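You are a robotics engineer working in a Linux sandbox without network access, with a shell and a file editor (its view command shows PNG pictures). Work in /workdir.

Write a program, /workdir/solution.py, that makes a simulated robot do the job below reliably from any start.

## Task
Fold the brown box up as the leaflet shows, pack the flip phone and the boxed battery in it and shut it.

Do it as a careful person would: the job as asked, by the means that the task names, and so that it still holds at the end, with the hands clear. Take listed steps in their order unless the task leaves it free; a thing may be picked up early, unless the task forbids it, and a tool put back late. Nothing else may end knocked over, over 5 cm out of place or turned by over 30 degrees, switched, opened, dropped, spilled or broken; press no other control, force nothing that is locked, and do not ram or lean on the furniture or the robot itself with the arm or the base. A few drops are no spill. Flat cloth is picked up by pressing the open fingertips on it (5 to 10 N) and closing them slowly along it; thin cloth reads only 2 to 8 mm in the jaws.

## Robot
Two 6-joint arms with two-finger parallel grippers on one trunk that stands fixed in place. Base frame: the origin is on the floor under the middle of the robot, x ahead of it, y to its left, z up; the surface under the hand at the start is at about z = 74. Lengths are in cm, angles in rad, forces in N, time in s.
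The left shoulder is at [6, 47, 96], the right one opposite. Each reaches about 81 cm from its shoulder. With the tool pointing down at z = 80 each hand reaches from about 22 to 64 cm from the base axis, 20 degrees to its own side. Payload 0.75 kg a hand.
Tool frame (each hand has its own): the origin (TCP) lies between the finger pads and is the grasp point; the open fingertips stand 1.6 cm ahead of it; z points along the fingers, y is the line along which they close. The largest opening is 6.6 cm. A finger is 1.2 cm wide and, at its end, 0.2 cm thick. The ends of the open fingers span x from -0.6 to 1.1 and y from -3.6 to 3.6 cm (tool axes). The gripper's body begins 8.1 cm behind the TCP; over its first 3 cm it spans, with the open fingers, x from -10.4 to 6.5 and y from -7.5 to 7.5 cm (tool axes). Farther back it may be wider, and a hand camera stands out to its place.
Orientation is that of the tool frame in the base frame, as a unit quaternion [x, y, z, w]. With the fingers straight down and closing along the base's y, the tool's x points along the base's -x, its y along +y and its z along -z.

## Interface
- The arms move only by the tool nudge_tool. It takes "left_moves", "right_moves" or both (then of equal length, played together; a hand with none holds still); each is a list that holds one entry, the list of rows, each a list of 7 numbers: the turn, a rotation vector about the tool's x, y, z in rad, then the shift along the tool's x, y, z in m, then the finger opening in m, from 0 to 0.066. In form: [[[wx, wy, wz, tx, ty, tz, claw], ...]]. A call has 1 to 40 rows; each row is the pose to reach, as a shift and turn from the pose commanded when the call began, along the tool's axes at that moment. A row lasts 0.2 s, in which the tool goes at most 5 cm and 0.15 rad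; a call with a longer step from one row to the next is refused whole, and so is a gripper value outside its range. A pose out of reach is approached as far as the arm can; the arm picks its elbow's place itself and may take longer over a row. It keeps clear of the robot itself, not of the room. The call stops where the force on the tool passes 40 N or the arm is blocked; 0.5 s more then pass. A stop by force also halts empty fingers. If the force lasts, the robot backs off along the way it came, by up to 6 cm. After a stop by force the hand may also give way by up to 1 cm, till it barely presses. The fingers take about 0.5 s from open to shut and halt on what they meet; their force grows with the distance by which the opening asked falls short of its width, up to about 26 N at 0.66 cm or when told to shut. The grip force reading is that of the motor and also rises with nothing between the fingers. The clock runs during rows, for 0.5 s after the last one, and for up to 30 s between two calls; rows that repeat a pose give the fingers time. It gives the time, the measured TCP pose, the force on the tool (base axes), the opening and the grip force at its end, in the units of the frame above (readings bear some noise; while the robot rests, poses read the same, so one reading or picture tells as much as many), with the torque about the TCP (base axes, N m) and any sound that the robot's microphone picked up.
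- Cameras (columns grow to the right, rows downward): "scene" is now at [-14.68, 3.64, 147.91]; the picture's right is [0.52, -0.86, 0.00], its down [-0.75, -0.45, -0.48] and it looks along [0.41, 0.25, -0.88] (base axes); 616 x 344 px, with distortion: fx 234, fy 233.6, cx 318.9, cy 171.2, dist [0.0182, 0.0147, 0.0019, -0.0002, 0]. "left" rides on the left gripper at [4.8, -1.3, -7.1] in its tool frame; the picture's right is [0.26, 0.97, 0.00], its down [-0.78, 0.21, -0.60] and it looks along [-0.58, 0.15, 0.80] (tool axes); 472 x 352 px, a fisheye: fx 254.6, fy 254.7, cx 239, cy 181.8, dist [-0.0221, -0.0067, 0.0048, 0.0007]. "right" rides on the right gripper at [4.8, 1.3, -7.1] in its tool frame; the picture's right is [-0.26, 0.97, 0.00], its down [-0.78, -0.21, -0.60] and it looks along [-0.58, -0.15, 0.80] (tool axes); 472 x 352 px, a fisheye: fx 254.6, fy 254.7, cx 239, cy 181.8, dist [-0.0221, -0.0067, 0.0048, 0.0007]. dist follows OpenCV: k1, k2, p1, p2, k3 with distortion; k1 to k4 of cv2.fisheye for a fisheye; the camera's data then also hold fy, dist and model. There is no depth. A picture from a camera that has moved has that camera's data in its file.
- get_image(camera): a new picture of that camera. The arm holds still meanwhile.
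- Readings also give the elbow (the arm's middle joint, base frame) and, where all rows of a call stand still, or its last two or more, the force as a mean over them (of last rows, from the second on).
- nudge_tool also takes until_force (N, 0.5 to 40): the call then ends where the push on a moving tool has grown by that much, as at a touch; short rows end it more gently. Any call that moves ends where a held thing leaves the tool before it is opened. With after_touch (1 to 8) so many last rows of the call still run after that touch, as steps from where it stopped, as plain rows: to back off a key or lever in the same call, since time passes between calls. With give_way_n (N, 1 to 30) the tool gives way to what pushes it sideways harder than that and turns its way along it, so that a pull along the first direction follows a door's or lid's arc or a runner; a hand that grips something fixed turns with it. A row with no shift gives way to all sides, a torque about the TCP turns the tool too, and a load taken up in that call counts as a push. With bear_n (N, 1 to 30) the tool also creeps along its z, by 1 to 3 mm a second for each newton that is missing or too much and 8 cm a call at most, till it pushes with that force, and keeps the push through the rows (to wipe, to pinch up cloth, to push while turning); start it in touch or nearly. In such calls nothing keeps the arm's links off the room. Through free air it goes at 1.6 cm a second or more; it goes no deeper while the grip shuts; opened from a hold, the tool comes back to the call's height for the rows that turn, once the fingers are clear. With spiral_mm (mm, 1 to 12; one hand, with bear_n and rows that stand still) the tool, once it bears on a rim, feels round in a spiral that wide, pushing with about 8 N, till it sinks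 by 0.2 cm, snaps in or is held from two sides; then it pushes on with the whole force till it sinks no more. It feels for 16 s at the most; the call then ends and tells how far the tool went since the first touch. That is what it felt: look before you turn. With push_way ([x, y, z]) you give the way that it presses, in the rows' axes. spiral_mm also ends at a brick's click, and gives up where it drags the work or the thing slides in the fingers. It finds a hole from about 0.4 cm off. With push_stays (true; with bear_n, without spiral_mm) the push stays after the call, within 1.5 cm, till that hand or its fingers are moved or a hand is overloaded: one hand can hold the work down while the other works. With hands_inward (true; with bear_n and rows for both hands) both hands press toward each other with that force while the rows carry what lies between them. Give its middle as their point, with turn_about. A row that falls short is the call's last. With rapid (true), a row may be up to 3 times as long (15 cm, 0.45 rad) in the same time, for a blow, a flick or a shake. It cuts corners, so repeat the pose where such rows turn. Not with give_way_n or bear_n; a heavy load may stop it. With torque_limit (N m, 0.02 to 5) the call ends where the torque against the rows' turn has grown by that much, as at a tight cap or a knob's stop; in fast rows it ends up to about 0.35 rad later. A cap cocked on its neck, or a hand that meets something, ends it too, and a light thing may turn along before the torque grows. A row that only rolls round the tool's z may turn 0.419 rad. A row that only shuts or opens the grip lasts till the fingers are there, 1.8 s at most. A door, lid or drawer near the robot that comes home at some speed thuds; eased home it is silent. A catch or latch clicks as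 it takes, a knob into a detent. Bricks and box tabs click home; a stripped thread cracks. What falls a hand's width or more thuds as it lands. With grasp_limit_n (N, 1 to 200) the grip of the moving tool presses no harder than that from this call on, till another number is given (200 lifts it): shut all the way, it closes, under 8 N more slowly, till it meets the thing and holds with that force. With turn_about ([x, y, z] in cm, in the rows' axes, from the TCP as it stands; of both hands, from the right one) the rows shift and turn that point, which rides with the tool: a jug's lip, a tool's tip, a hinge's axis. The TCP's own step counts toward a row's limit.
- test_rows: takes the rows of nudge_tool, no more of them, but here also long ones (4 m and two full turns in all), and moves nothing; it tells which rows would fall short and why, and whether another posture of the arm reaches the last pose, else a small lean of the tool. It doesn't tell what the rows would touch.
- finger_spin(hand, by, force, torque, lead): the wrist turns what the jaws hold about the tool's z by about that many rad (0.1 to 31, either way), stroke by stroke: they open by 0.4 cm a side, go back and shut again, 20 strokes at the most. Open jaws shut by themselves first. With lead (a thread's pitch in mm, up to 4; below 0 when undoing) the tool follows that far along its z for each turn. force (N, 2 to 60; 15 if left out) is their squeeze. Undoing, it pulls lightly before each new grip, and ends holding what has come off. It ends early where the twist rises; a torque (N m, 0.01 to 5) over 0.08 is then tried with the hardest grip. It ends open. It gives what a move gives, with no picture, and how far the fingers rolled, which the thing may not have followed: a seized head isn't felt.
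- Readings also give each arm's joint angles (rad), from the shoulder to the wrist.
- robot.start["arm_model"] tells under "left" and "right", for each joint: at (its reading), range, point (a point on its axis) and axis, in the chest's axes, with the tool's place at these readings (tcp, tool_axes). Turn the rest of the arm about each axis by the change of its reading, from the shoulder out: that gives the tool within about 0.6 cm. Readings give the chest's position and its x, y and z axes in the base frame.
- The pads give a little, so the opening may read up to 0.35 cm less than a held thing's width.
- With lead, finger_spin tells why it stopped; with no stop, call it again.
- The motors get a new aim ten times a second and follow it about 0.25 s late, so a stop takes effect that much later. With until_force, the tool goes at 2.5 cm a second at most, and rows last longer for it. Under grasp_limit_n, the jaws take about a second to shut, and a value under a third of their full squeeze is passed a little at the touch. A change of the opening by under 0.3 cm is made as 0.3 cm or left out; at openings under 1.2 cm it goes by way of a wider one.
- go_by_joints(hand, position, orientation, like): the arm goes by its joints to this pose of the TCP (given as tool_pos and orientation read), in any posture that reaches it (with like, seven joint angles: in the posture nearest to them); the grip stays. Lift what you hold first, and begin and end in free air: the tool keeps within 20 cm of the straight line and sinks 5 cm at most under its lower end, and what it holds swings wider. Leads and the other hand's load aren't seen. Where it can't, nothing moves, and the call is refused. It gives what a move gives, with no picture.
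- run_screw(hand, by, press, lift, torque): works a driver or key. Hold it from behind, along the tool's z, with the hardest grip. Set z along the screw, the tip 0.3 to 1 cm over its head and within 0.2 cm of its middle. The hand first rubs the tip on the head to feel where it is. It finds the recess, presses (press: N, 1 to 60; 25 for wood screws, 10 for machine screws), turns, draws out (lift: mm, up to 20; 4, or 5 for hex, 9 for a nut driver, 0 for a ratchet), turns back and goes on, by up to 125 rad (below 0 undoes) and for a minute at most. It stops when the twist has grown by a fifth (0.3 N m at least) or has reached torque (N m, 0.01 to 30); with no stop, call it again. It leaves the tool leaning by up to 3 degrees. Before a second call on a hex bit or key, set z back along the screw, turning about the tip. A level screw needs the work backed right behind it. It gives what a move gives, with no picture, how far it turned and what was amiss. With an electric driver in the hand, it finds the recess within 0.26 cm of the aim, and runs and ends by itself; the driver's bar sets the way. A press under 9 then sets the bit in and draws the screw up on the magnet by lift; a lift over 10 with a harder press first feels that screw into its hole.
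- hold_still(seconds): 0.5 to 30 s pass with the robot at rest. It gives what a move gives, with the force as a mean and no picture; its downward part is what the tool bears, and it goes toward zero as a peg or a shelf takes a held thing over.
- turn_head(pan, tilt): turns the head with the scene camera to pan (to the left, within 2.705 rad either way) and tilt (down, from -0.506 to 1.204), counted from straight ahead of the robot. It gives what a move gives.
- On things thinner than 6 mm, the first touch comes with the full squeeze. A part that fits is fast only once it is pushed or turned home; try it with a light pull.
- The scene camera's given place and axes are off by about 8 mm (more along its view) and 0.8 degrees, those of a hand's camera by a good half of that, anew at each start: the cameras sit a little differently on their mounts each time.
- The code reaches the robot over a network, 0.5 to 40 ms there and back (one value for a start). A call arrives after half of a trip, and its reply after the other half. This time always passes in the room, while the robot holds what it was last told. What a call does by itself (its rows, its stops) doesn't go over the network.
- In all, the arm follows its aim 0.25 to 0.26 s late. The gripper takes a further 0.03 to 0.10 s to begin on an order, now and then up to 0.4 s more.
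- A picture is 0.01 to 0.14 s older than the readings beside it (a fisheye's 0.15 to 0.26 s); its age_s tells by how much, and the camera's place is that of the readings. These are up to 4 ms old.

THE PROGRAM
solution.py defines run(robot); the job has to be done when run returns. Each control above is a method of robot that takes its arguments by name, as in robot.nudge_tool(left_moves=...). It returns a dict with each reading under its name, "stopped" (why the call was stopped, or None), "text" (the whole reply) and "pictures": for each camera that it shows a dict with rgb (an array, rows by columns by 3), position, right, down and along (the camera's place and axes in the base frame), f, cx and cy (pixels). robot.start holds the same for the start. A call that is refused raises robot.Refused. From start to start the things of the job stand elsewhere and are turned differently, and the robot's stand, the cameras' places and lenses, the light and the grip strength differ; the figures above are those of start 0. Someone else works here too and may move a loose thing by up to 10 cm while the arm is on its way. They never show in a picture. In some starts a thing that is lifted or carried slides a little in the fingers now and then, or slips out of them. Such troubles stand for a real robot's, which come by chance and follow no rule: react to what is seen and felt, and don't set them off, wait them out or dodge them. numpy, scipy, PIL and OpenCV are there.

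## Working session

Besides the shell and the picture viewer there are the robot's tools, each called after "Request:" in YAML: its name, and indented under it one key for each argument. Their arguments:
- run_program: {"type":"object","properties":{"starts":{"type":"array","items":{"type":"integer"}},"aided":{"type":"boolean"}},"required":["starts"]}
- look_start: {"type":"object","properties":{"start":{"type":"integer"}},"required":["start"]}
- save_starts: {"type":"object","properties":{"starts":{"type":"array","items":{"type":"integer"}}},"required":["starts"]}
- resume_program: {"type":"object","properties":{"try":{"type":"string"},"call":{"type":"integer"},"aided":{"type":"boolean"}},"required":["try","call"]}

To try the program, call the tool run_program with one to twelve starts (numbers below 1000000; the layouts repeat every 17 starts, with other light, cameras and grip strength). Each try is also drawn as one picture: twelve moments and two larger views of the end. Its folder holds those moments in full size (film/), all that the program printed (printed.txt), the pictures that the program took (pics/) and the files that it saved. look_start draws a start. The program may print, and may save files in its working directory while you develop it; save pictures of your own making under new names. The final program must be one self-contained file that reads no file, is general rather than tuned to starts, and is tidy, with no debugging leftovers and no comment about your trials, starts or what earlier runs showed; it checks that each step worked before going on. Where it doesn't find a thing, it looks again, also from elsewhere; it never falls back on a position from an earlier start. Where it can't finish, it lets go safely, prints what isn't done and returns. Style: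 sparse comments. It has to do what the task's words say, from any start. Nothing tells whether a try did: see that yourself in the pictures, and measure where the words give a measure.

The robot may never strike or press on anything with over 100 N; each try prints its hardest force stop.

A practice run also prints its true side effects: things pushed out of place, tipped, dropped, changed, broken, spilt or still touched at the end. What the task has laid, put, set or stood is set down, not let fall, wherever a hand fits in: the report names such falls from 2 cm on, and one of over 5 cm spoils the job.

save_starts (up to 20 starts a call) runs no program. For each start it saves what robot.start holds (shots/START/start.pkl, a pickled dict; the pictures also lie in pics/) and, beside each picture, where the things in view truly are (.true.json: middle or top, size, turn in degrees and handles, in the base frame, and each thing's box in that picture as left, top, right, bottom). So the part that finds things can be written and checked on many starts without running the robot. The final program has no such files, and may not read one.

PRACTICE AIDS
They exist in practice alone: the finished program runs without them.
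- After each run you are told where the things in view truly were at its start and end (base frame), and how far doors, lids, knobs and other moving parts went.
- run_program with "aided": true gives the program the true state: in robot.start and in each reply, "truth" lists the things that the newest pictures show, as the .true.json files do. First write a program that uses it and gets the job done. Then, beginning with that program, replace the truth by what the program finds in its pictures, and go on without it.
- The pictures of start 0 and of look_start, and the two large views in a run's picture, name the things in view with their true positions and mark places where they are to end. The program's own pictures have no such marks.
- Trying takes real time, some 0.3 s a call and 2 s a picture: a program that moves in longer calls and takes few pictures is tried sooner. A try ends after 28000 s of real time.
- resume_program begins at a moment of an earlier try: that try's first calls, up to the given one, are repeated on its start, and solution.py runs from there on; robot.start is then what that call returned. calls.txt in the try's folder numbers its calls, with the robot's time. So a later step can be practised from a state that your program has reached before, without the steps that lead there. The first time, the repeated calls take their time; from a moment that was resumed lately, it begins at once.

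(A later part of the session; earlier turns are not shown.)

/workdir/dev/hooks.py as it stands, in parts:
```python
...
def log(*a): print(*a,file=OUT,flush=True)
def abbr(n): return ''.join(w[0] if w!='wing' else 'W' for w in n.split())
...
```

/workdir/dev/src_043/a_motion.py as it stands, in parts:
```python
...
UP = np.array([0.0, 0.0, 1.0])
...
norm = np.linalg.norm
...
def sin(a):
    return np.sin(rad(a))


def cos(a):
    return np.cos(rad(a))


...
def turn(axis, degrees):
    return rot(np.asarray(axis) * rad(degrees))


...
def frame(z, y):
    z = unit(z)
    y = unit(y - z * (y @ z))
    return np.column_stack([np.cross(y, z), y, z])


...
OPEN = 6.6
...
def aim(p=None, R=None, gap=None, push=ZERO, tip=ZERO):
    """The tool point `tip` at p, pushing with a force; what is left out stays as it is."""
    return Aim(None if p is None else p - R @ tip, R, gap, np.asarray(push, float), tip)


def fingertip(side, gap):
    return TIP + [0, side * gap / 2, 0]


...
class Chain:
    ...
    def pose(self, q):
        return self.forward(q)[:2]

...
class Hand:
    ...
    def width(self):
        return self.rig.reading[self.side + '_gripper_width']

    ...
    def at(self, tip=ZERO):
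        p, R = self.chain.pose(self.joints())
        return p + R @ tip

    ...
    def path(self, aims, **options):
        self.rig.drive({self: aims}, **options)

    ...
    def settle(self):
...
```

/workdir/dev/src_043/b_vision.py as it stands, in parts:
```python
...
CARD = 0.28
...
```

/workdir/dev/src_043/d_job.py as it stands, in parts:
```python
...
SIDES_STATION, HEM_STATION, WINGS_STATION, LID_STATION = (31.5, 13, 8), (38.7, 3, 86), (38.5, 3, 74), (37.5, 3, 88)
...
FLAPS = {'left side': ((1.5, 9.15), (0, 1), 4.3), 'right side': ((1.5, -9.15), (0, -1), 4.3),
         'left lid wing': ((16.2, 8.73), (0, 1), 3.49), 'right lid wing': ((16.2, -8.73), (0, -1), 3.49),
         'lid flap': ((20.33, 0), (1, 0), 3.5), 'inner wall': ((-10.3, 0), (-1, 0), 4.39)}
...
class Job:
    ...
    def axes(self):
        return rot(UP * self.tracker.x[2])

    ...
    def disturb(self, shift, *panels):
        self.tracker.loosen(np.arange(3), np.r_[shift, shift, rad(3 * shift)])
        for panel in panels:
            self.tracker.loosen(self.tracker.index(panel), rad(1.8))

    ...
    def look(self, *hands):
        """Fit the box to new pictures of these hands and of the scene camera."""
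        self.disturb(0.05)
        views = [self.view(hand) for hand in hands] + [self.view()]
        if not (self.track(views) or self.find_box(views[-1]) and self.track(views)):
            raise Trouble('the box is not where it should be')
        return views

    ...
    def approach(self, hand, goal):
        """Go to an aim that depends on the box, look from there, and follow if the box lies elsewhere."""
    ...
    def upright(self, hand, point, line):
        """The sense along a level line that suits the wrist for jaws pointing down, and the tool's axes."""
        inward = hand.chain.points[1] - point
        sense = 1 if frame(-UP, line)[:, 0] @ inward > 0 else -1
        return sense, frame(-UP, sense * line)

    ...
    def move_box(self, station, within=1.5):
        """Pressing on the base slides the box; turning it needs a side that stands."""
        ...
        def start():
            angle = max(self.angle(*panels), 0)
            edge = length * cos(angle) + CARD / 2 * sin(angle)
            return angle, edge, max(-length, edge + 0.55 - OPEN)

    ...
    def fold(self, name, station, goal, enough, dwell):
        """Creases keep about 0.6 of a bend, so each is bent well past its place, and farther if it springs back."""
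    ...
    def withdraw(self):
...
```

```bash
cd /workdir && cat dev/build.py dev/hooks.py dev/seg.sh dev/x_pinch.py dev/looks.py
```

```text
# build.py [clean] | [fix=N] [trouble=N] [from=RUN:MARK] [plan='expr with s, steps']
import sys,glob,pickle,base64,zlib,py_compile
A=dict(a.split('=',1) if '=' in a else (a,1) for a in sys.argv[1:])
src=''.join(open(f).read() for f in sorted(glob.glob('/workdir/src/?_*.py')))
if 'clean' not in A:
    saved=None
    if 'from' in A:
        saved=[]
        for one in A['from'].split(','):
            run,mk=one.split(':'); run=sorted(glob.glob(f'/workdir/runs/{run}*'))[0]; b=pickle.load(open(run+'/marks.pkl','rb'))[mk]; saved.append(base64.b64encode(b))
            print(run.split('/')[-1],'call',pickle.loads(zlib.decompress(b))['n'])
    src+=open('/workdir/dev/hooks.py').read()+f"FIX={A.get('fix',0)}; MAXTROUBLE={A.get('trouble',99)}; PLAN=lambda s,steps: {A.get('plan','steps')}\nSAVED={saved!r}\n"
    if 'extra' in A: src+=open(A['extra']).read()
open('/workdir/solution.py','w').write(src); compile(src,'solution.py','exec')


# ======== dev hooks
import sys,os,pickle,base64,traceback,zlib
np.set_printoptions(precision=2,suppress=True,linewidth=200)
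OUT=open('out.txt','w'); LOOKS=[]; MARKS={}; ST=dict(n=0,T=[],job=None,ang={},pose=None)
def log(*a): print(*a,file=OUT,flush=True)
def abbr(n): return ''.join(w[0] if w!='wing' else 'W' for w in n.split())
def take_truth(r):
    if r.get('truth'):
        ST['T']=r['truth']; ST['fresh']=set()
        for t in r['truth']:
            if t['name']=='brown box': ST['pose']=np.r_[t['centre'][:2],t['yaw']+90]; ST['tilt']=t['tilt']; ST['fresh'].add('pose')
            elif 'now' in t and t['name'].startswith('brown box'): ST['ang'][t['name'][10:]]=t['now']; ST['fresh'].add(t['name'][10:])
class Proxy:
    def __init__(s,robot): s.r=robot; s.start=robot.start; s.Refused=robot.Refused
    def __getattr__(s,name):
        def f(**kw):
            old=dict(ST['ang']); r=getattr(s.r,name)(**kw); ST['n']+=1; take_truth(r)
            extra=[l for l in r['text'].split('\n') if l.strip() and not l.startswith(('t:','left_','right_','chest','head pan','left joints','right joints','stops so far'))]
            if extra and name!='get_image': log('   ! #%d'%ST['n'],' | '.join(extra)[:200])
            return r
        return f
def where(): return '/'.join('%s:%d'%(f.name,f.lineno) for f in traceback.extract_stack() if 'solution' in f.filename and f.name not in('run','attempt','path','drive','drive_','where','<module>','track_','look','look_','shift','view','locate_','<lambda>'))[-46:]
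_drive=Rig.drive; SHOWN={}
def drive_(s,paths,*a,**k):
    try: return _drive(s,paths,*a,**k)
    finally:
        job=ST['job']; ch=' '.join('%s=%.0f'%(abbr(n),v) for n,v in ST['ang'].items() if abs(v-SHOWN.get(n,0))>1.5); SHOWN.update({n:v for n,v in ST['ang'].items() if abs(v-SHOWN.get(n,0))>1.5})
        if ST['pose'] is not None and (abs(ST['pose']-SHOWN.get('pose',0))>[.15,.15,1.5]).any(): SHOWN['pose']=ST['pose']; ch+=' box%s'%ST['pose']
        if ST.get('tilt'): ch+=' TILT%d'%ST['tilt']
        for h in paths: log('#%d'%ST['n'],where(),h.side[0],job.local(h.at(h.tip)).round(1),'e',((h.at(h.tip)-h.p-h.R@h.tip)@job.axes).round(1),'g%.2f'%h.width(),'F',np.round(s.reading[h.side+'_contact_force']),ch)
Rig.drive=drive_
def pack_view(v):
    p={k:x for k,x in v.picture.items() if k!='rgb'}; p['png']=cv2.imencode('.png',v.picture['rgb'])[1]
    return dict(pic=p,side=v.hand and v.hand.side,way=v.way.copy() if v.hand else None,read={k:x for k,x in ST['job'].rig.reading.items() if k not in('pictures','text','truth')})
_track=Job.track; _fit=Tracker.fit
def fit_(s,views):
    r=_fit(s,views); ST['fit']=r; return r
Tracker.fit=fit_
def track_(s,views):
    tr=s.tracker; rec=dict(n=ST['n'],where=where(),views=[pack_view(v) for v in views],x=tr.x.copy(),P=tr.P.copy(),fl=dict(tr.finger_looks),places={t.name:tuple(p) for t,p in s.places.items()},ang=dict(ST['ang']),pose=ST['pose'],fresh=set(ST.get('fresh',())),T=ST['T'])
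    ok=_track(s,views); x=ST['fit'][0]; rec['post']=x; LOOKS.append(rec); msg=''
    if ST['pose'] is not None:
        msg='dpose %s'%(np.r_[x[:2],np.degrees(x[2])]-ST['pose']).round(1)
        for n,v in ST['ang'].items():
            i=tr.index(n); e=np.degrees(x[i])-v
            if n in ST['fresh'] and (abs(e)>2.5 or rec['P'][i,i]>rad(3)**2): msg+=' %s=%.0f(%+.1f)'%(abbr(n),v,e)
            if FIX and n in ST['fresh'] and abs(e)>FIX: tr.assume(i,rad(v),rad(1)); msg+='FIXED'
    else: msg='pose %s '%s.pose().round(1)+' '.join('%s=%.0f'%(abbr(n),np.degrees(x[tr.index(n)])) for n in tr.blank.names[1:] if rec['P'][tr.index(n),tr.index(n)]>rad(2)**2)
    log('LOOK%d #%d'%(len(LOOKS)-1,ST['n']),where(),'ok' if ok else 'FAILED',np.array(ST['fit'][2]),msg)
    if not ok and FIX and 'pose' in ST['fresh']:
        tr.assume(np.arange(3),np.r_[ST['pose'][:2],rad(ST['pose'][2])],np.r_[.2,.2,rad(.7)]); _track(s,views); log('   refit',np.array(ST['fit'][2])); return True
    return ok
Job.track=track_
_loc=locate_finely; SIGHTS=[]
def locate_(tracker,view,thing,*a):
    r=_loc(tracker,view,thing,*a); t=[t for t in ST['T'] if t['name']==thing.name]; msg=''
    if t: msg='err %s %.0f'%(r[0].p+UP*thing.height/2-t[0]['centre'],wrap(r[0].heading-t[0]['yaw']-90*(thing is BATTERY)))
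    SIGHTS.append(dict(n=ST['n'],view=pack_view(view),x=tracker.x.copy(),thing=thing.name,args=a,t=t,r=(tuple(r[0]),r[1])))
    log('SIGHT%d #%d'%(len(SIGHTS)-1,ST['n']),where(),thing.name,r[0].p.round(1),r[0].heading,'%.2f'%r[1],msg); return r
locate_finely=locate_
def mark(job,name):
    log('MARK',name,ST['n'],'t=%.0f'%job.rig.reading['t'])
    MARKS[name]=zlib.compress(pickle.dumps(dict(n=ST['n'],x=job.tracker.x,P=job.tracker.P,lj=job.tracker.last_joints,fl=job.tracker.finger_looks,casts=job.casts,places={t.name:tuple(p) for t,p in job.places.items()},ang=ST['ang'],pose=ST['pose'],
        extra={k:v for k,v in job.__dict__.items() if isinstance(v,(int,float,bool,str))},clicks=job.rig.clicks,read={k:v for k,v in job.rig.reading.items() if k not in('pictures','text','truth','arm_model')},
        hands={h.side:dict({k:v for k,v in h.__dict__.items() if k not in('rig','chain')},chain=h.chain.__dict__) for h in(job.left,job.right)})))
def marked(name):
    f=getattr(Job,name)
    def g(s,*a,**k):
        key=name+''.join('_'+(abbr(x) if isinstance(x,str) else x.name[0] if isinstance(x,Thing) else '') for x in a[:2] if isinstance(x,(str,Thing))); i=0
        while key+'.%d'%i in MARKS: i+=1
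        mark(s,key+'.%d'%i); return f(s,*a,**k)
    g.__name__='where'; g.__code__=g.__code__.replace(co_name='where'); setattr(Job,name,g)
for name in 'survey clear_table fold_sides fold_ears fold_ear fold_front raise_front_wall roll_hem seat_hem fold_lid_flaps fold pack_things pack move_box shut swing_lid tuck_flap'.split():
    if hasattr(Job,name): marked(name)
_recover=Job.recover
def recover_(s):
    log('TROUBLE #%d'%ST['n'],sys.exc_info()[1],[f'{f.name}:{f.lineno}' for f in traceback.extract_tb(sys.exc_info()[2])][1:7]); ST['troubles']=ST.get('troubles',0)+1
    if ST['troubles']>MAXTROUBLE: raise SystemExit
    return _recover(s)
Job.recover=recover_
_init=Job.__init__
def init_(s,robot):
    take_truth(robot.start)
    if not SAVED: _init(s,Proxy(robot)); ST['job']=s; return
    m=min((pickle.loads(zlib.decompress(base64.b64decode(b))) for b in SAVED),key=lambda m:abs(m['read']['t']-robot.start['t'])+10*sum(norm(np.subtract(m['read'][k],robot.start[k])) for k in('left_tool_pos','right_tool_pos'))); P=Proxy(robot); P.start=dict(robot.start,pictures={})
    ci=Chain.__init__; Chain.__init__=lambda c,start,side: c.__dict__.update(m['hands'][side]['chain']); _init(s,P); Chain.__init__=ci
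    for h in(s.left,s.right): h.__dict__.update({k:v for k,v in m['hands'][h.side].items() if k!='chain'})
    tr=s.tracker; tr.x,tr.P,tr.last_joints,tr.finger_looks=m['x'],m['P'],m['lj'],m['fl']; s.casts=m['casts']; s.__dict__.update(m['extra']); s.rig.clicks=m['clicks']
    s.places={t:Place(*m['places'][t.name]) for t in(PHONE,BATTERY) if t.name in m['places']}; ST.update(n=m['n'],job=s,ang=m['ang'],pose=m['pose']); take_truth(robot.start)
Job.__init__=init_
_steps=Job.steps
Job.steps=lambda s: PLAN(s,_steps(s))
_run=run
def run(robot):
    try: _run(robot)
    except SystemExit: log('GAVE UP')
    except Exception: log('CRASH',traceback.format_exc()); raise
    finally:
        job=ST['job']; log('END t=%.0f'%job.rig.reading['t'],{abbr(k):round(v) for k,v in ST['ang'].items()})
        pickle.dump(dict(looks=LOOKS,sights=SIGHTS,casts=job.casts,chains={h.side:h.chain.__dict__ for h in(job.left,job.right)}),open('looks.pkl','wb')); pickle.dump(MARKS,open('marks.pkl','wb'))
#!/bin/bash
# seg.sh RUN FROMCALL TOCALL [width]
f=$(ls -d /workdir/runs/$1* | head -1)
awk -v a=$2 -v b=$3 '{ if (match($0,/#[0-9]+/)) n=substr($0,RSTART+1,RLENGTH-1)+0; if (n>=a && n<=b) print }' $f/out.txt | grep -v "settle:" | sed -E 's/^(#[0-9]+|LOOK[0-9]+ #[0-9]+|SIGHT[0-9]+ #[0-9]+) [^ ]*\/([a-z_]+:[0-9]+) /\1 \2 /; s/\[ +/[/g; s/ +/ /g; s/\. / /g; s/\.\]/]/g' | cut -c1-${4:-150}
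def pinch_try(self,hand,name,first,squeeze,limit,more,top=9,press=15,back=2):
    crease,way,length=FLAPS[name]; sense=self.upright(hand,self.at(*crease),self.axes@(*way,0))[0]
    def jaws(s,z,lean,gap,asked=None,down=0,back=0):
        out=self.axes@(*way,0); R=turn(np.cross(out,UP),lean)@frame(-UP,sense*out)
        return aim(self.at(*crease,z)+out*s,R,gap if asked is None else np.clip(asked,0,OPEN),-UP*down-out*back,fingertip(-sense,gap))
    def felt():
        gap=hand.width(); return (hand.at(fingertip(-sense,gap))-self.at(*crease))@self.axes@(*way,0),gap
    def span(lean): return -s*cos(lean)+np.sqrt(max(length**2-(s*sin(lean))**2,0))
    s=length+.55-OPEN; edge=length
    self.approach(hand,lambda: jaws(s,6.5,0,OPEN))
    hand.path([jaws(s,1.2,first,OPEN)]); hand.settle()
    hand.path([jaws(s,CARD,first,OPEN),jaws(s,CARD,first,OPEN,down=press-3)],step=.6); self.disturb(.8); p0=ST['pose'].copy(); out=self.axes[:2,:2]@way
    G=lambda: 'g%.2f %2.0fN a%4.1f slid%5.2f'%(hand.width(),self.rig.reading[hand.side+'_gripper_force'],ST['ang'][name],(ST['pose']-p0)[:2]@out)
    g0=hand.width()
    hand.path([jaws(s,CARD,first,edge-s,edge-s-squeeze,press,back)],hold=3,grasp_limit_n=200); s,gap=felt(); a=G()
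    hand.path([jaws(s,CARD,f,span(f),span(f)-more,press) for f in np.r_[np.arange(first+1,3,1.),np.linspace(4,top,3)]],hold=1,grasp_limit_n=limit); b=G()
    log('RES',name[0],first,squeeze,limit,more,press,'| g0 %.2f s%.2f'%(g0,s),a,'|',b)
    hand.path([jaws(s,CARD,top/2,OPEN,down=8),jaws(s,CARD+.5,2,OPEN),jaws(s,6.5,0,OPEN)],touch=True,hold=2)
    self.look(hand)
def drag(self,station):
    self.slide_box(np.r_[station[:2],self.pose()[2]],1.5)
def experiment(s):
    for first in -2.7,-3.7,-1.7:
        for squeeze,limit,more in (.8,15,1.1),(.8,10,1.1),(.55,10,1.1),(.55,8,1.1),(.55,12,1.5):
            drag(s,SIDES_STATION); pinch_try(s,s.left,'right side',first,squeeze,limit,more)
# offline access to a run's looks: L=load('040_start9'); tr,views=rebuild(L,k)
import sys,pickle,json,glob,time
for f in sorted(glob.glob('/workdir/src/?_*.py')): exec(compile(open(f).read(),f,'exec'),globals())
np.set_printoptions(precision=2,suppress=True,linewidth=200)
def load(run): return pickle.load(open(sorted(glob.glob(f'/workdir/runs/{run}*'))[0]+'/looks.pkl','rb'))
def mkview(L,v):
    pic=dict(v['pic']); pic['rgb']=cv2.imdecode(pic['png'],1); hand=None
    if v['side']:
        hand=Hand.__new__(Hand); hand.side=v['side']; hand.chain=Chain.__new__(Chain); hand.chain.__dict__.update(L['chains'][v['side']]); hand.rig=type('R',(),dict(reading=v['read'])); hand.way=v['way']
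    return View(pic,L['casts'][v['side'] or 'scene'],hand)
TR=Tracker()
def rebuild(L,k):
    r=L['looks'][k]; tr=TR; tr.x,tr.P,tr.finger_looks=r['x'].copy(),r['P'].copy(),dict(r['fl']); views=[mkview(L,v) for v in r['views']]
    for view in views:
        for t in PHONE,BATTERY:
            if t.name in r['places']:
                px=view.project(corners(t,Place(*r['places'][t.name]),.4),*tr.camera(view,tr.x)[:2])
                if abs(px).max()<1000: cv2.fillConvexPoly(view.hidden,cv2.convexHull(px.astype(np.int32)),1)
    return tr,views
def draw(tr,view,x,scale=2,crop=None):
    im=cv2.resize(view.picture['rgb'][:,:,::-1],None,fx=scale,fy=scale,interpolation=cv2.INTER_CUBIC); e=tr.edges(view,x)
    for p,k in zip(e.pixels,e.kind): cv2.circle(im,tuple(np.round(((p+.5)*scale-.5)*8).astype(int).tolist()),8,[(0,0,255),(255,0,0),(0,255,0),(255,255,0),(0,255,255)][k],-1,cv2.LINE_AA,3)
    if not view.hand and len(e.pixels):
        c=((e.pixels.min(0)+e.pixels.max(0))/2*scale).astype(int); h,w=int(352*scale/3.2),int(472*scale/3.2); x0=np.clip(c[0]-w//2,0,im.shape[1]-w); y0=np.clip(c[1]-h//2,0,im.shape[0]-h)
        im=cv2.resize(view.picture['rgb'][:,:,::-1],None,fx=scale*3.2,fy=scale*3.2,interpolation=cv2.INTER_CUBIC)
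        for p,k in zip(e.pixels,e.kind): cv2.circle(im,tuple(np.round(((p+.5)*scale*3.2-.5)*8).astype(int).tolist()),8,[(0,0,255),(255,0,0),(0,255,0),(255,255,0),(0,255,255)][k],-1,cv2.LINE_AA,3)
        im=im[int(y0*3.2):,int(x0*3.2):]
    return im[:int(352*scale),:int(472*scale)]
def true_x(tr,r,x):
    x=x.copy()
    for n,v in r['ang'].items(): x[tr.index(n)]=rad(v)
    return x
def show(L,ks,mode='post',scale=1.7,out='/tmp/a.png'):
    rows=[]
    for k in ks:
        tr,views=rebuild(L,k); r=L['looks'][k]; x=r['post'] if mode=='post' else r['x'] if mode=='prior' else true_x(tr,r,r['post']) if mode=='true' else tr.fit(views)[0]
        ims=[draw(tr,v,x,scale) for v in views]; H,W=int(352*scale),int(472*scale); ims=[np.pad(i,((0,H-i.shape[0]),(0,W-i.shape[1]),(0,0))) for i in ims]; rows.append(np.hstack(ims))
    W=max(r.shape[1] for r in rows); cv2.imwrite(out,np.vstack([np.pad(r,((0,0),(0,W-r.shape[1]),(0,0))) for r in rows]))
if __name__=='__main__' and len(sys.argv)>2: show(load(sys.argv[1]),[int(a) for a in sys.argv[2].split(',')],*sys.argv[3:4])
```

```bash
cd /workdir && dev/seg.sh 043_start2 618 665 140; echo; dev/seg.sh 043_start2 123 175 140
```

```text
LOOK85 #618 bend:1159 ok [1 0.98] dpose [0.5 0.2 0.7] llW=98(-0.8)
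MARK fold_lf.0 618 t=943
MARK move_box.29 618 t=943
#619 travel:224 l [21.1 -0.1 7.9] e [0 0.1 -0.2] g6.56 F [-7 5 2] 
LOOK86 #621 approach:970 ok [0.92 0.98] dpose [0.5 0.2 0.7]
#622 bend:1130 l [17.8 0.1 1.2] e [0 0.1 0 ] g6.56 F [2 -2 2] 
#623 bend:1132 l [17.9 0.1 0.2] e [0.1 0.1 -0.1] g6.60 F [1 -4 16] 
#624 bend:1134 l [18.1 0.2 0.2] e [0.3 0.2 -0.1] g5.78 F [-2 8 19] box[37.8 4.3 76 ]
#625 bend:1141 l [17.6 0.2 -0.1] e [-0.6 0.2 -0.4] g3.77 F [-4 7 19] 
#626 bend:1156 l [18.3 0 6.3] e [0.1 0 -0.2] g6.60 F [6 -6 -4] box[37.8 4 76 ]
LOOK87 #628 bend:1159 ok [0.93 0.97] dpose [0.5 0.2 0.9] lf=0(+0.1)
MARK move_box.30 628 t=959
#629 bend:1130 l [17.8 0 1.2] e [0 0 -0] g6.60 F [1 -1 4] 
#630 bend:1132 l [17.8 0.3 0.2] e [-0 0.3 -0.1] g6.60 F [-4 -0 16] 
#631 bend:1134 l [18.1 0.3 0.2] e [0.3 0.3 -0.1] g5.75 F [-3 9 20] 
#632 bend:1141 l [17.6 0.3 -0.2] e [-0.6 0.3 -0.4] g3.60 F [-4 8 20] box[38 4.2 77 ]
#633 bend:1156 l [18.2 0.1 6.3] e [-0 0.1 -0.2] g6.60 F [6 -5 -3] box[38 3.8 77 ]
LOOK88 #635 bend:1159 ok [0.93 0.98] dpose [0.5 0.2 0.1] lf=0(+0.7)
MARK move_box.31 635 t=970
#636 bend:1130 l [17.7 0.2 1.1] e [-0.1 0.2 -0.1] g6.60 F [-1 -1 2] 
#638 bend:1132 l [17.9 -0.1 0.2] e [0.1 -0.1 -0.1] g6.60 F [4 -5 13] 
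#639 bend:1134 l [18.2 -0.1 0.2] e [0.5 -0.1 -0.1] g5.64 F [4 5 19] box[38.1 4.1 77 ]
#640 bend:1141 l [17.9 -0.1 -0.1] e [-0.5 -0.1 -0.4] g3.71 F [-2 7 17] 
#641 bend:1156 l [18.5 -0.2 6.4] e [0.1 -0.2 -0.1] g6.60 F [7 -6 -4] box[38 3.9 77 ]
LOOK89 #643 bend:1159 ok [0.92 0.98] dpose [0.5 0.2 0.3] lf=0(+0.3)
MARK move_box.32 643 t=983
#644 bend:1130 l [17.7 -0.1 1.3] e [-0.1 -0.1 0.1] g6.60 F [1 -1 3] 
#647 bend:1132 l [17.9 -0.1 0.2] e [0.1 -0.1 -0.1] g6.60 F [2 -3 15] 
#648 bend:1134 l [17.9 0 0.2] e [0.2 0 -0.1] g5.78 F [3 3 18] 
#649 bend:1141 l [17.6 0.1 -0.1] e [-0.4 0.1 -0.4] g3.94 F [-2 7 17] 
#650 bend:1156 l [18.3 0.2 6.2] e [0.1 0.2 -0.3] g6.60 F [3 -3 -4] 
LOOK90 #652 bend:1159 ok [0.93 0.98] dpose [0.5 0.2 0.6] lf=0(+0.5)
MARK move_box.33 652 t=996
#653 bend:1130 l [17.8 -0 1.3] e [0 -0 0] g6.60 F [1 -1 2] 
#654 bend:1132 l [17.8 0.1 0.2] e [-0 0.1 -0.1] g6.60 F [2 -4 16] 
#655 bend:1134 l [18.1 0.2 0.2] e [0.3 0.2 -0.1] g5.68 F [-2 7 18] 
#656 bend:1141 l [17.8 0.2 -0.1] e [-0.5 0.2 -0.4] g3.74 F [-4 7 19] 
#657 bend:1156 l [18.4 0.2 6.3] e [0.1 0.2 -0.2] g6.60 F [8 -6 -4] box[38 3.7 77 ]
LOOK91 #659 bend:1159 ok [0.92 0.98] dpose [0.5 0.2 0.7] lf=1(+0.6)
MARK move_box.34 659 t=1007
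#660 bend:1130 l [17.6 0.1 1.2] e [-0.2 0.1 -0.1] g6.60 F [2 -2 3] 
#663 bend:1132 l [18 -0.1 0.2] e [0.2 -0.1 -0.1] g6.56 F [7 -5 12] 
#664 bend:1134 l [18.3 -0 0.2] e [0.5 -0 -0.1] g5.64 F [-3 7 18] box[38 4 77]
#665 bend:1141 l [18 -0 -0.1] e [-0.4 -0 -0.4] g3.77 F [-3 7 17] 

LOOK17 #123 bend:1159 ok [0.9 0.86] dpose [0.3 0.3 0.2] lbe=-15(+12.8)FIXED ls=89(+0.1) lfe=-15(+13.7)FIXED
MARK fold_rs.0 123 t=170
MARK move_box.4 123 t=170
#124 travel:212 l [-0 9.2 8.2] e [-0 -0 -0.1] g6.60 F [6 -5 -2] 
LOOK18 #126 approach:970 ok [0.96 0.93] dpose [0.3 0.3 0.1]
#127 carry_box:1052 l [-0.1 9.2 7 ] e [-0.1 -0 0.1] g4.49 F [0 -2 2] 
#129 carry_box:1054 l [0.2 9.2 3.7] e [0.2 0 0 ] g4.49 F [0 -0 3] 
#130 carry_box:1055 l [0.1 9.4 3.7] e [0.1 0.2 -0.1] g0.17 F [-3 3 4] box[35 9.2 14 ]
#131 carry_box:1056 l [-1.7 13.9 4.1] e [0.2 0 0 ] g0.17 F [5 -5 -4] box[31.1 12.9 8 ] TILT1
#132 carry_box:1057 l [-1.7 14 3.7] e [0.1 0.1 -0 ] g3.47 F [1 1 2] 
#133 carry_box:1058 l [-1.8 13.8 8.2] e [0.1 -0.1 -0 ] g6.60 F [0 1 -5] 
LOOK19 #135 carry_box:1061 ok [0.98 0.83] dpose [0.3 0.2 1 ]
#136 travel:224 l [1.6 -10.7 7.8] e [-0.2 0 -0.3] g6.60 F [-7 11 1] 
LOOK20 #138 approach:970 ok [0.96 0.78] dpose [0.3 0.2 0.9]
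#139 bend:1130 l [1.7 -7.3 1.1] e [0.2 0.1 -0.1] g6.60 F [-6 10 3] 
#142 bend:1132 l [1.6 -7.2 0.2] e [0.1 0.2 -0.1] g6.60 F [0 5 16] 
#143 bend:1134 l [1.4 -7.5 0.2] e [-0.1 -0.1 -0.1] g5.75 F [4 -11 14] rs=2
#144 bend:1141 l [1.4 -7.1 -0.1] e [-0.1 0.6 -0.3] g4.28 F [4 -7 5] box[31.1 13.1 6 ]
#145 bend:1156 l [1.3 -7.6 6.4] e [-0.2 -0 -0.1] g6.60 F [0 2 -3] box[31.2 13.5 6 ]
LOOK21 #147 bend:1159 ok [0.93 0.8 ] dpose [0.2 0.2 0.7] rs=3(+1.1)
MARK move_box.5 147 t=198
#148 bend:1130 l [1.4 -7.5 1.5] e [-0.1 -0.1 -0 ] g6.60 F [2 -2 3] 
#149 bend:1132 l [1.5 -7.4 0.3] e [-0 0 -0] g6.60 F [1 1 17] 
#150 bend:1134 l [1.3 -7.6 0.3] e [-0.2 -0.2 0 ] g5.68 F [4 -10 16] rs=4
#151 bend:1141 l [1.4 -7.2 -0 ] e [-0.1 0.6 -0.3] g4.08 F [3 -6 7] rs=8 box[31.2 14.1 5 ]
#152 bend:1156 l [1.3 -7.6 6.3] e [-0.2 0.2 -0.2] g6.60 F [-1 1 -4] box[31.3 14.5 5 ]
LOOK22 #154 bend:1159 ok [0.94 0.85] dpose [0.2 0.2 0.1] rs=8(+1.3)
MARK move_box.6 154 t=210
#155 bend:1130 l [1.4 -7.4 2.1] e [-0.1 -0 0.2] g6.60 F [1 -2 4] 
#157 bend:1132 l [1.6 -7.3 0.3] e [0.1 0 0 ] g6.60 F [3 -4 18] 
#158 bend:1134 l [1.6 -7.3 0.3] e [0.1 0 0 ] g6.09 F [3 -4 16] 
 ! #159 stopped in row 17 (left hand): the held thing left the tool; the commanded pose is now the measured one
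#160 bend:1141 l [1.4 -6.7 -0 ] e [-0.1 0.6 -0.3] g4.01 F [2 -6 7] rs=24 box[31.3 16.5 2 ]
#161 bend:1156 l [1.2 -7.3 6.3] e [-0.3 0 -0.2] g6.60 F [-0 2 -5] rs=18 box[31.2 16.8 2 ]
LOOK23 #163 bend:1159 ok [0.95 0.84] dpose [0.3 0.2 0.3] rs=18(+0.2)
MARK move_box.7 163 t=224
#164 travel:224 l [-0.3 9 8.4] e [-0.3 -0.2 0.2] g6.60 F [5 -5 -2] 
LOOK24 #166 approach:970 ok [0.98 0.91] dpose [0.3 0.2 0.4]
#167 carry_box:1052 l [-0.2 9.1 7 ] e [-0.2 -0.1 0.1] g5.41 F [2 -0 3] 
#170 carry_box:1054 l [-0 9.2 3.8] e [-0 -0 0] g4.52 F [2 -0 2] 
#171 carry_box:1055 l [-0.1 9.1 3.7] e [-0.1 -0.1 -0.1] g0.17 F [-1 0 3] 
#172 carry_box:1056 l [-0.9 5.2 4 ] e [0.1 0 -0 ] g0.17 F [-4 6 2] box[31.4 12.8 7 ] TILT1
#173 carry_box:1057 l [-0.9 5.2 3.7] e [0.1 -0 -0.1] g3.47 F [-3 3 3] 
#174 carry_box:1058 l [-1 5.2 8.2] e [0 0 -0] g6.60 F [1 1 -6] 
```

```bash
cd /workdir && cat > dev/x_pinch2.py <<'EOF'
def pinch_try(self,hand,name,first,limit,press,pitch,back,ramp_,top=5):
    crease,way,length=FLAPS[name]; sense=self.upright(hand,self.at(*crease),self.axes@(*way,0))[0]
    def jaws(s,z,lean,gap,asked=None,down=0,back=0):
        out=self.axes@(*way,0); R=turn(np.cross(out,UP),lean)@turn(out,pitch)@frame(-UP,sense*out)
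        return aim(self.at(*crease,z+.5*sin(pitch))+out*s,R,gap if asked is None else np.clip(asked,0,OPEN),-UP*down-out*back,fingertip(-sense,gap))
    def felt():
        gap=hand.width(); return (hand.at(fingertip(-sense,gap))-self.at(*crease))@self.axes@(*way,0),gap
    def span(lean): return -s*cos(lean)+np.sqrt(max(length**2-(s*sin(lean))**2,0))
    s=length+.55-OPEN; edge=length
    if norm(jaws(s,6.5,0,OPEN).p-hand.p)>2.5: self.approach(hand,lambda: jaws(s,6.5,0,OPEN))
    hand.path([jaws(s,1.2,first,OPEN)]); hand.settle(); a0=ST['ang'].get(name,0)
    hand.path([jaws(s,CARD,first,OPEN),jaws(s,CARD,first,OPEN,down=press-3)],step=.6); self.disturb(.8); p0=ST['pose'].copy(); out=self.axes[:2,:2]@way
    G=lambda: 'g%.2f %4.1fN a%4.1f slid%5.2f Fz%3.0f'%(hand.width(),self.rig.reading[hand.side+'_gripper_force'],ST['ang'][name],(ST['pose']-p0)[:2]@out,self.rig.reading[hand.side+'_contact_force'][2])
    hand.path([jaws(s,CARD,first,edge-s,edge-s-.7,press,back)],hold=3,grasp_limit_n=200); s,gap=felt(); a=G()
    leans=np.linspace(first+1,top,8); more=np.linspace(.6,1.5,8) if ramp_ else [1.3]*8
    hand.path([jaws(s,CARD,f,span(f),span(f)-m,press,back if back>2 else 0) for f,m in zip(leans,more)],hold=1,grasp_limit_n=limit); b=G()
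    log('RES',abbr(name),first,limit,press,pitch,back,ramp_,'| a0 %.1f s%.2f'%(a0,s),a,'|',b)
    hand.path([jaws(s,CARD,top/2,OPEN,down=8),jaws(s,CARD+.5,2,OPEN),jaws(s,6.5,0,OPEN)],touch=True,hold=2)
    self.look(hand)
def experiment(s):
    rng=np.random.default_rng(int(abs(s.rig.robot.start['left_tool_pos'][0]*100)))
    x,y,angle=s.pose(); nearest=31.5+10*max(sin(angle),0)**2
    s.fold('left side',(max(nearest,min(x,38)),np.clip(y,10,16),angle),147,87.5,12)
    for name,station,n in ('right side',SIDES_STATION,8),('lid flap',WINGS_STATION,22):
        for k in range(n):
            limit,ramp_=((11,0),(15,0),(15,1),(200,1))[rng.integers(4)]
            try:
                s.move_box(station,3 if k else 2)
                pinch_try(s,s.left,name,rng.choice([-1.8,-2.8,-3.8]),limit,rng.choice([15,20]),rng.choice([0,12]),rng.choice([2,6]),ramp_)
            except Trouble as t:
                log('RESFAIL',name,t); s.withdraw(); s.disturb(1.5); s.look()
EOF
python3 dev/build.py fix=8 trouble=2 plan='[steps[0],steps[1],("x",lambda: experiment(s))]' extra=dev/x_pinch2.py
```

```text
(no output)
```

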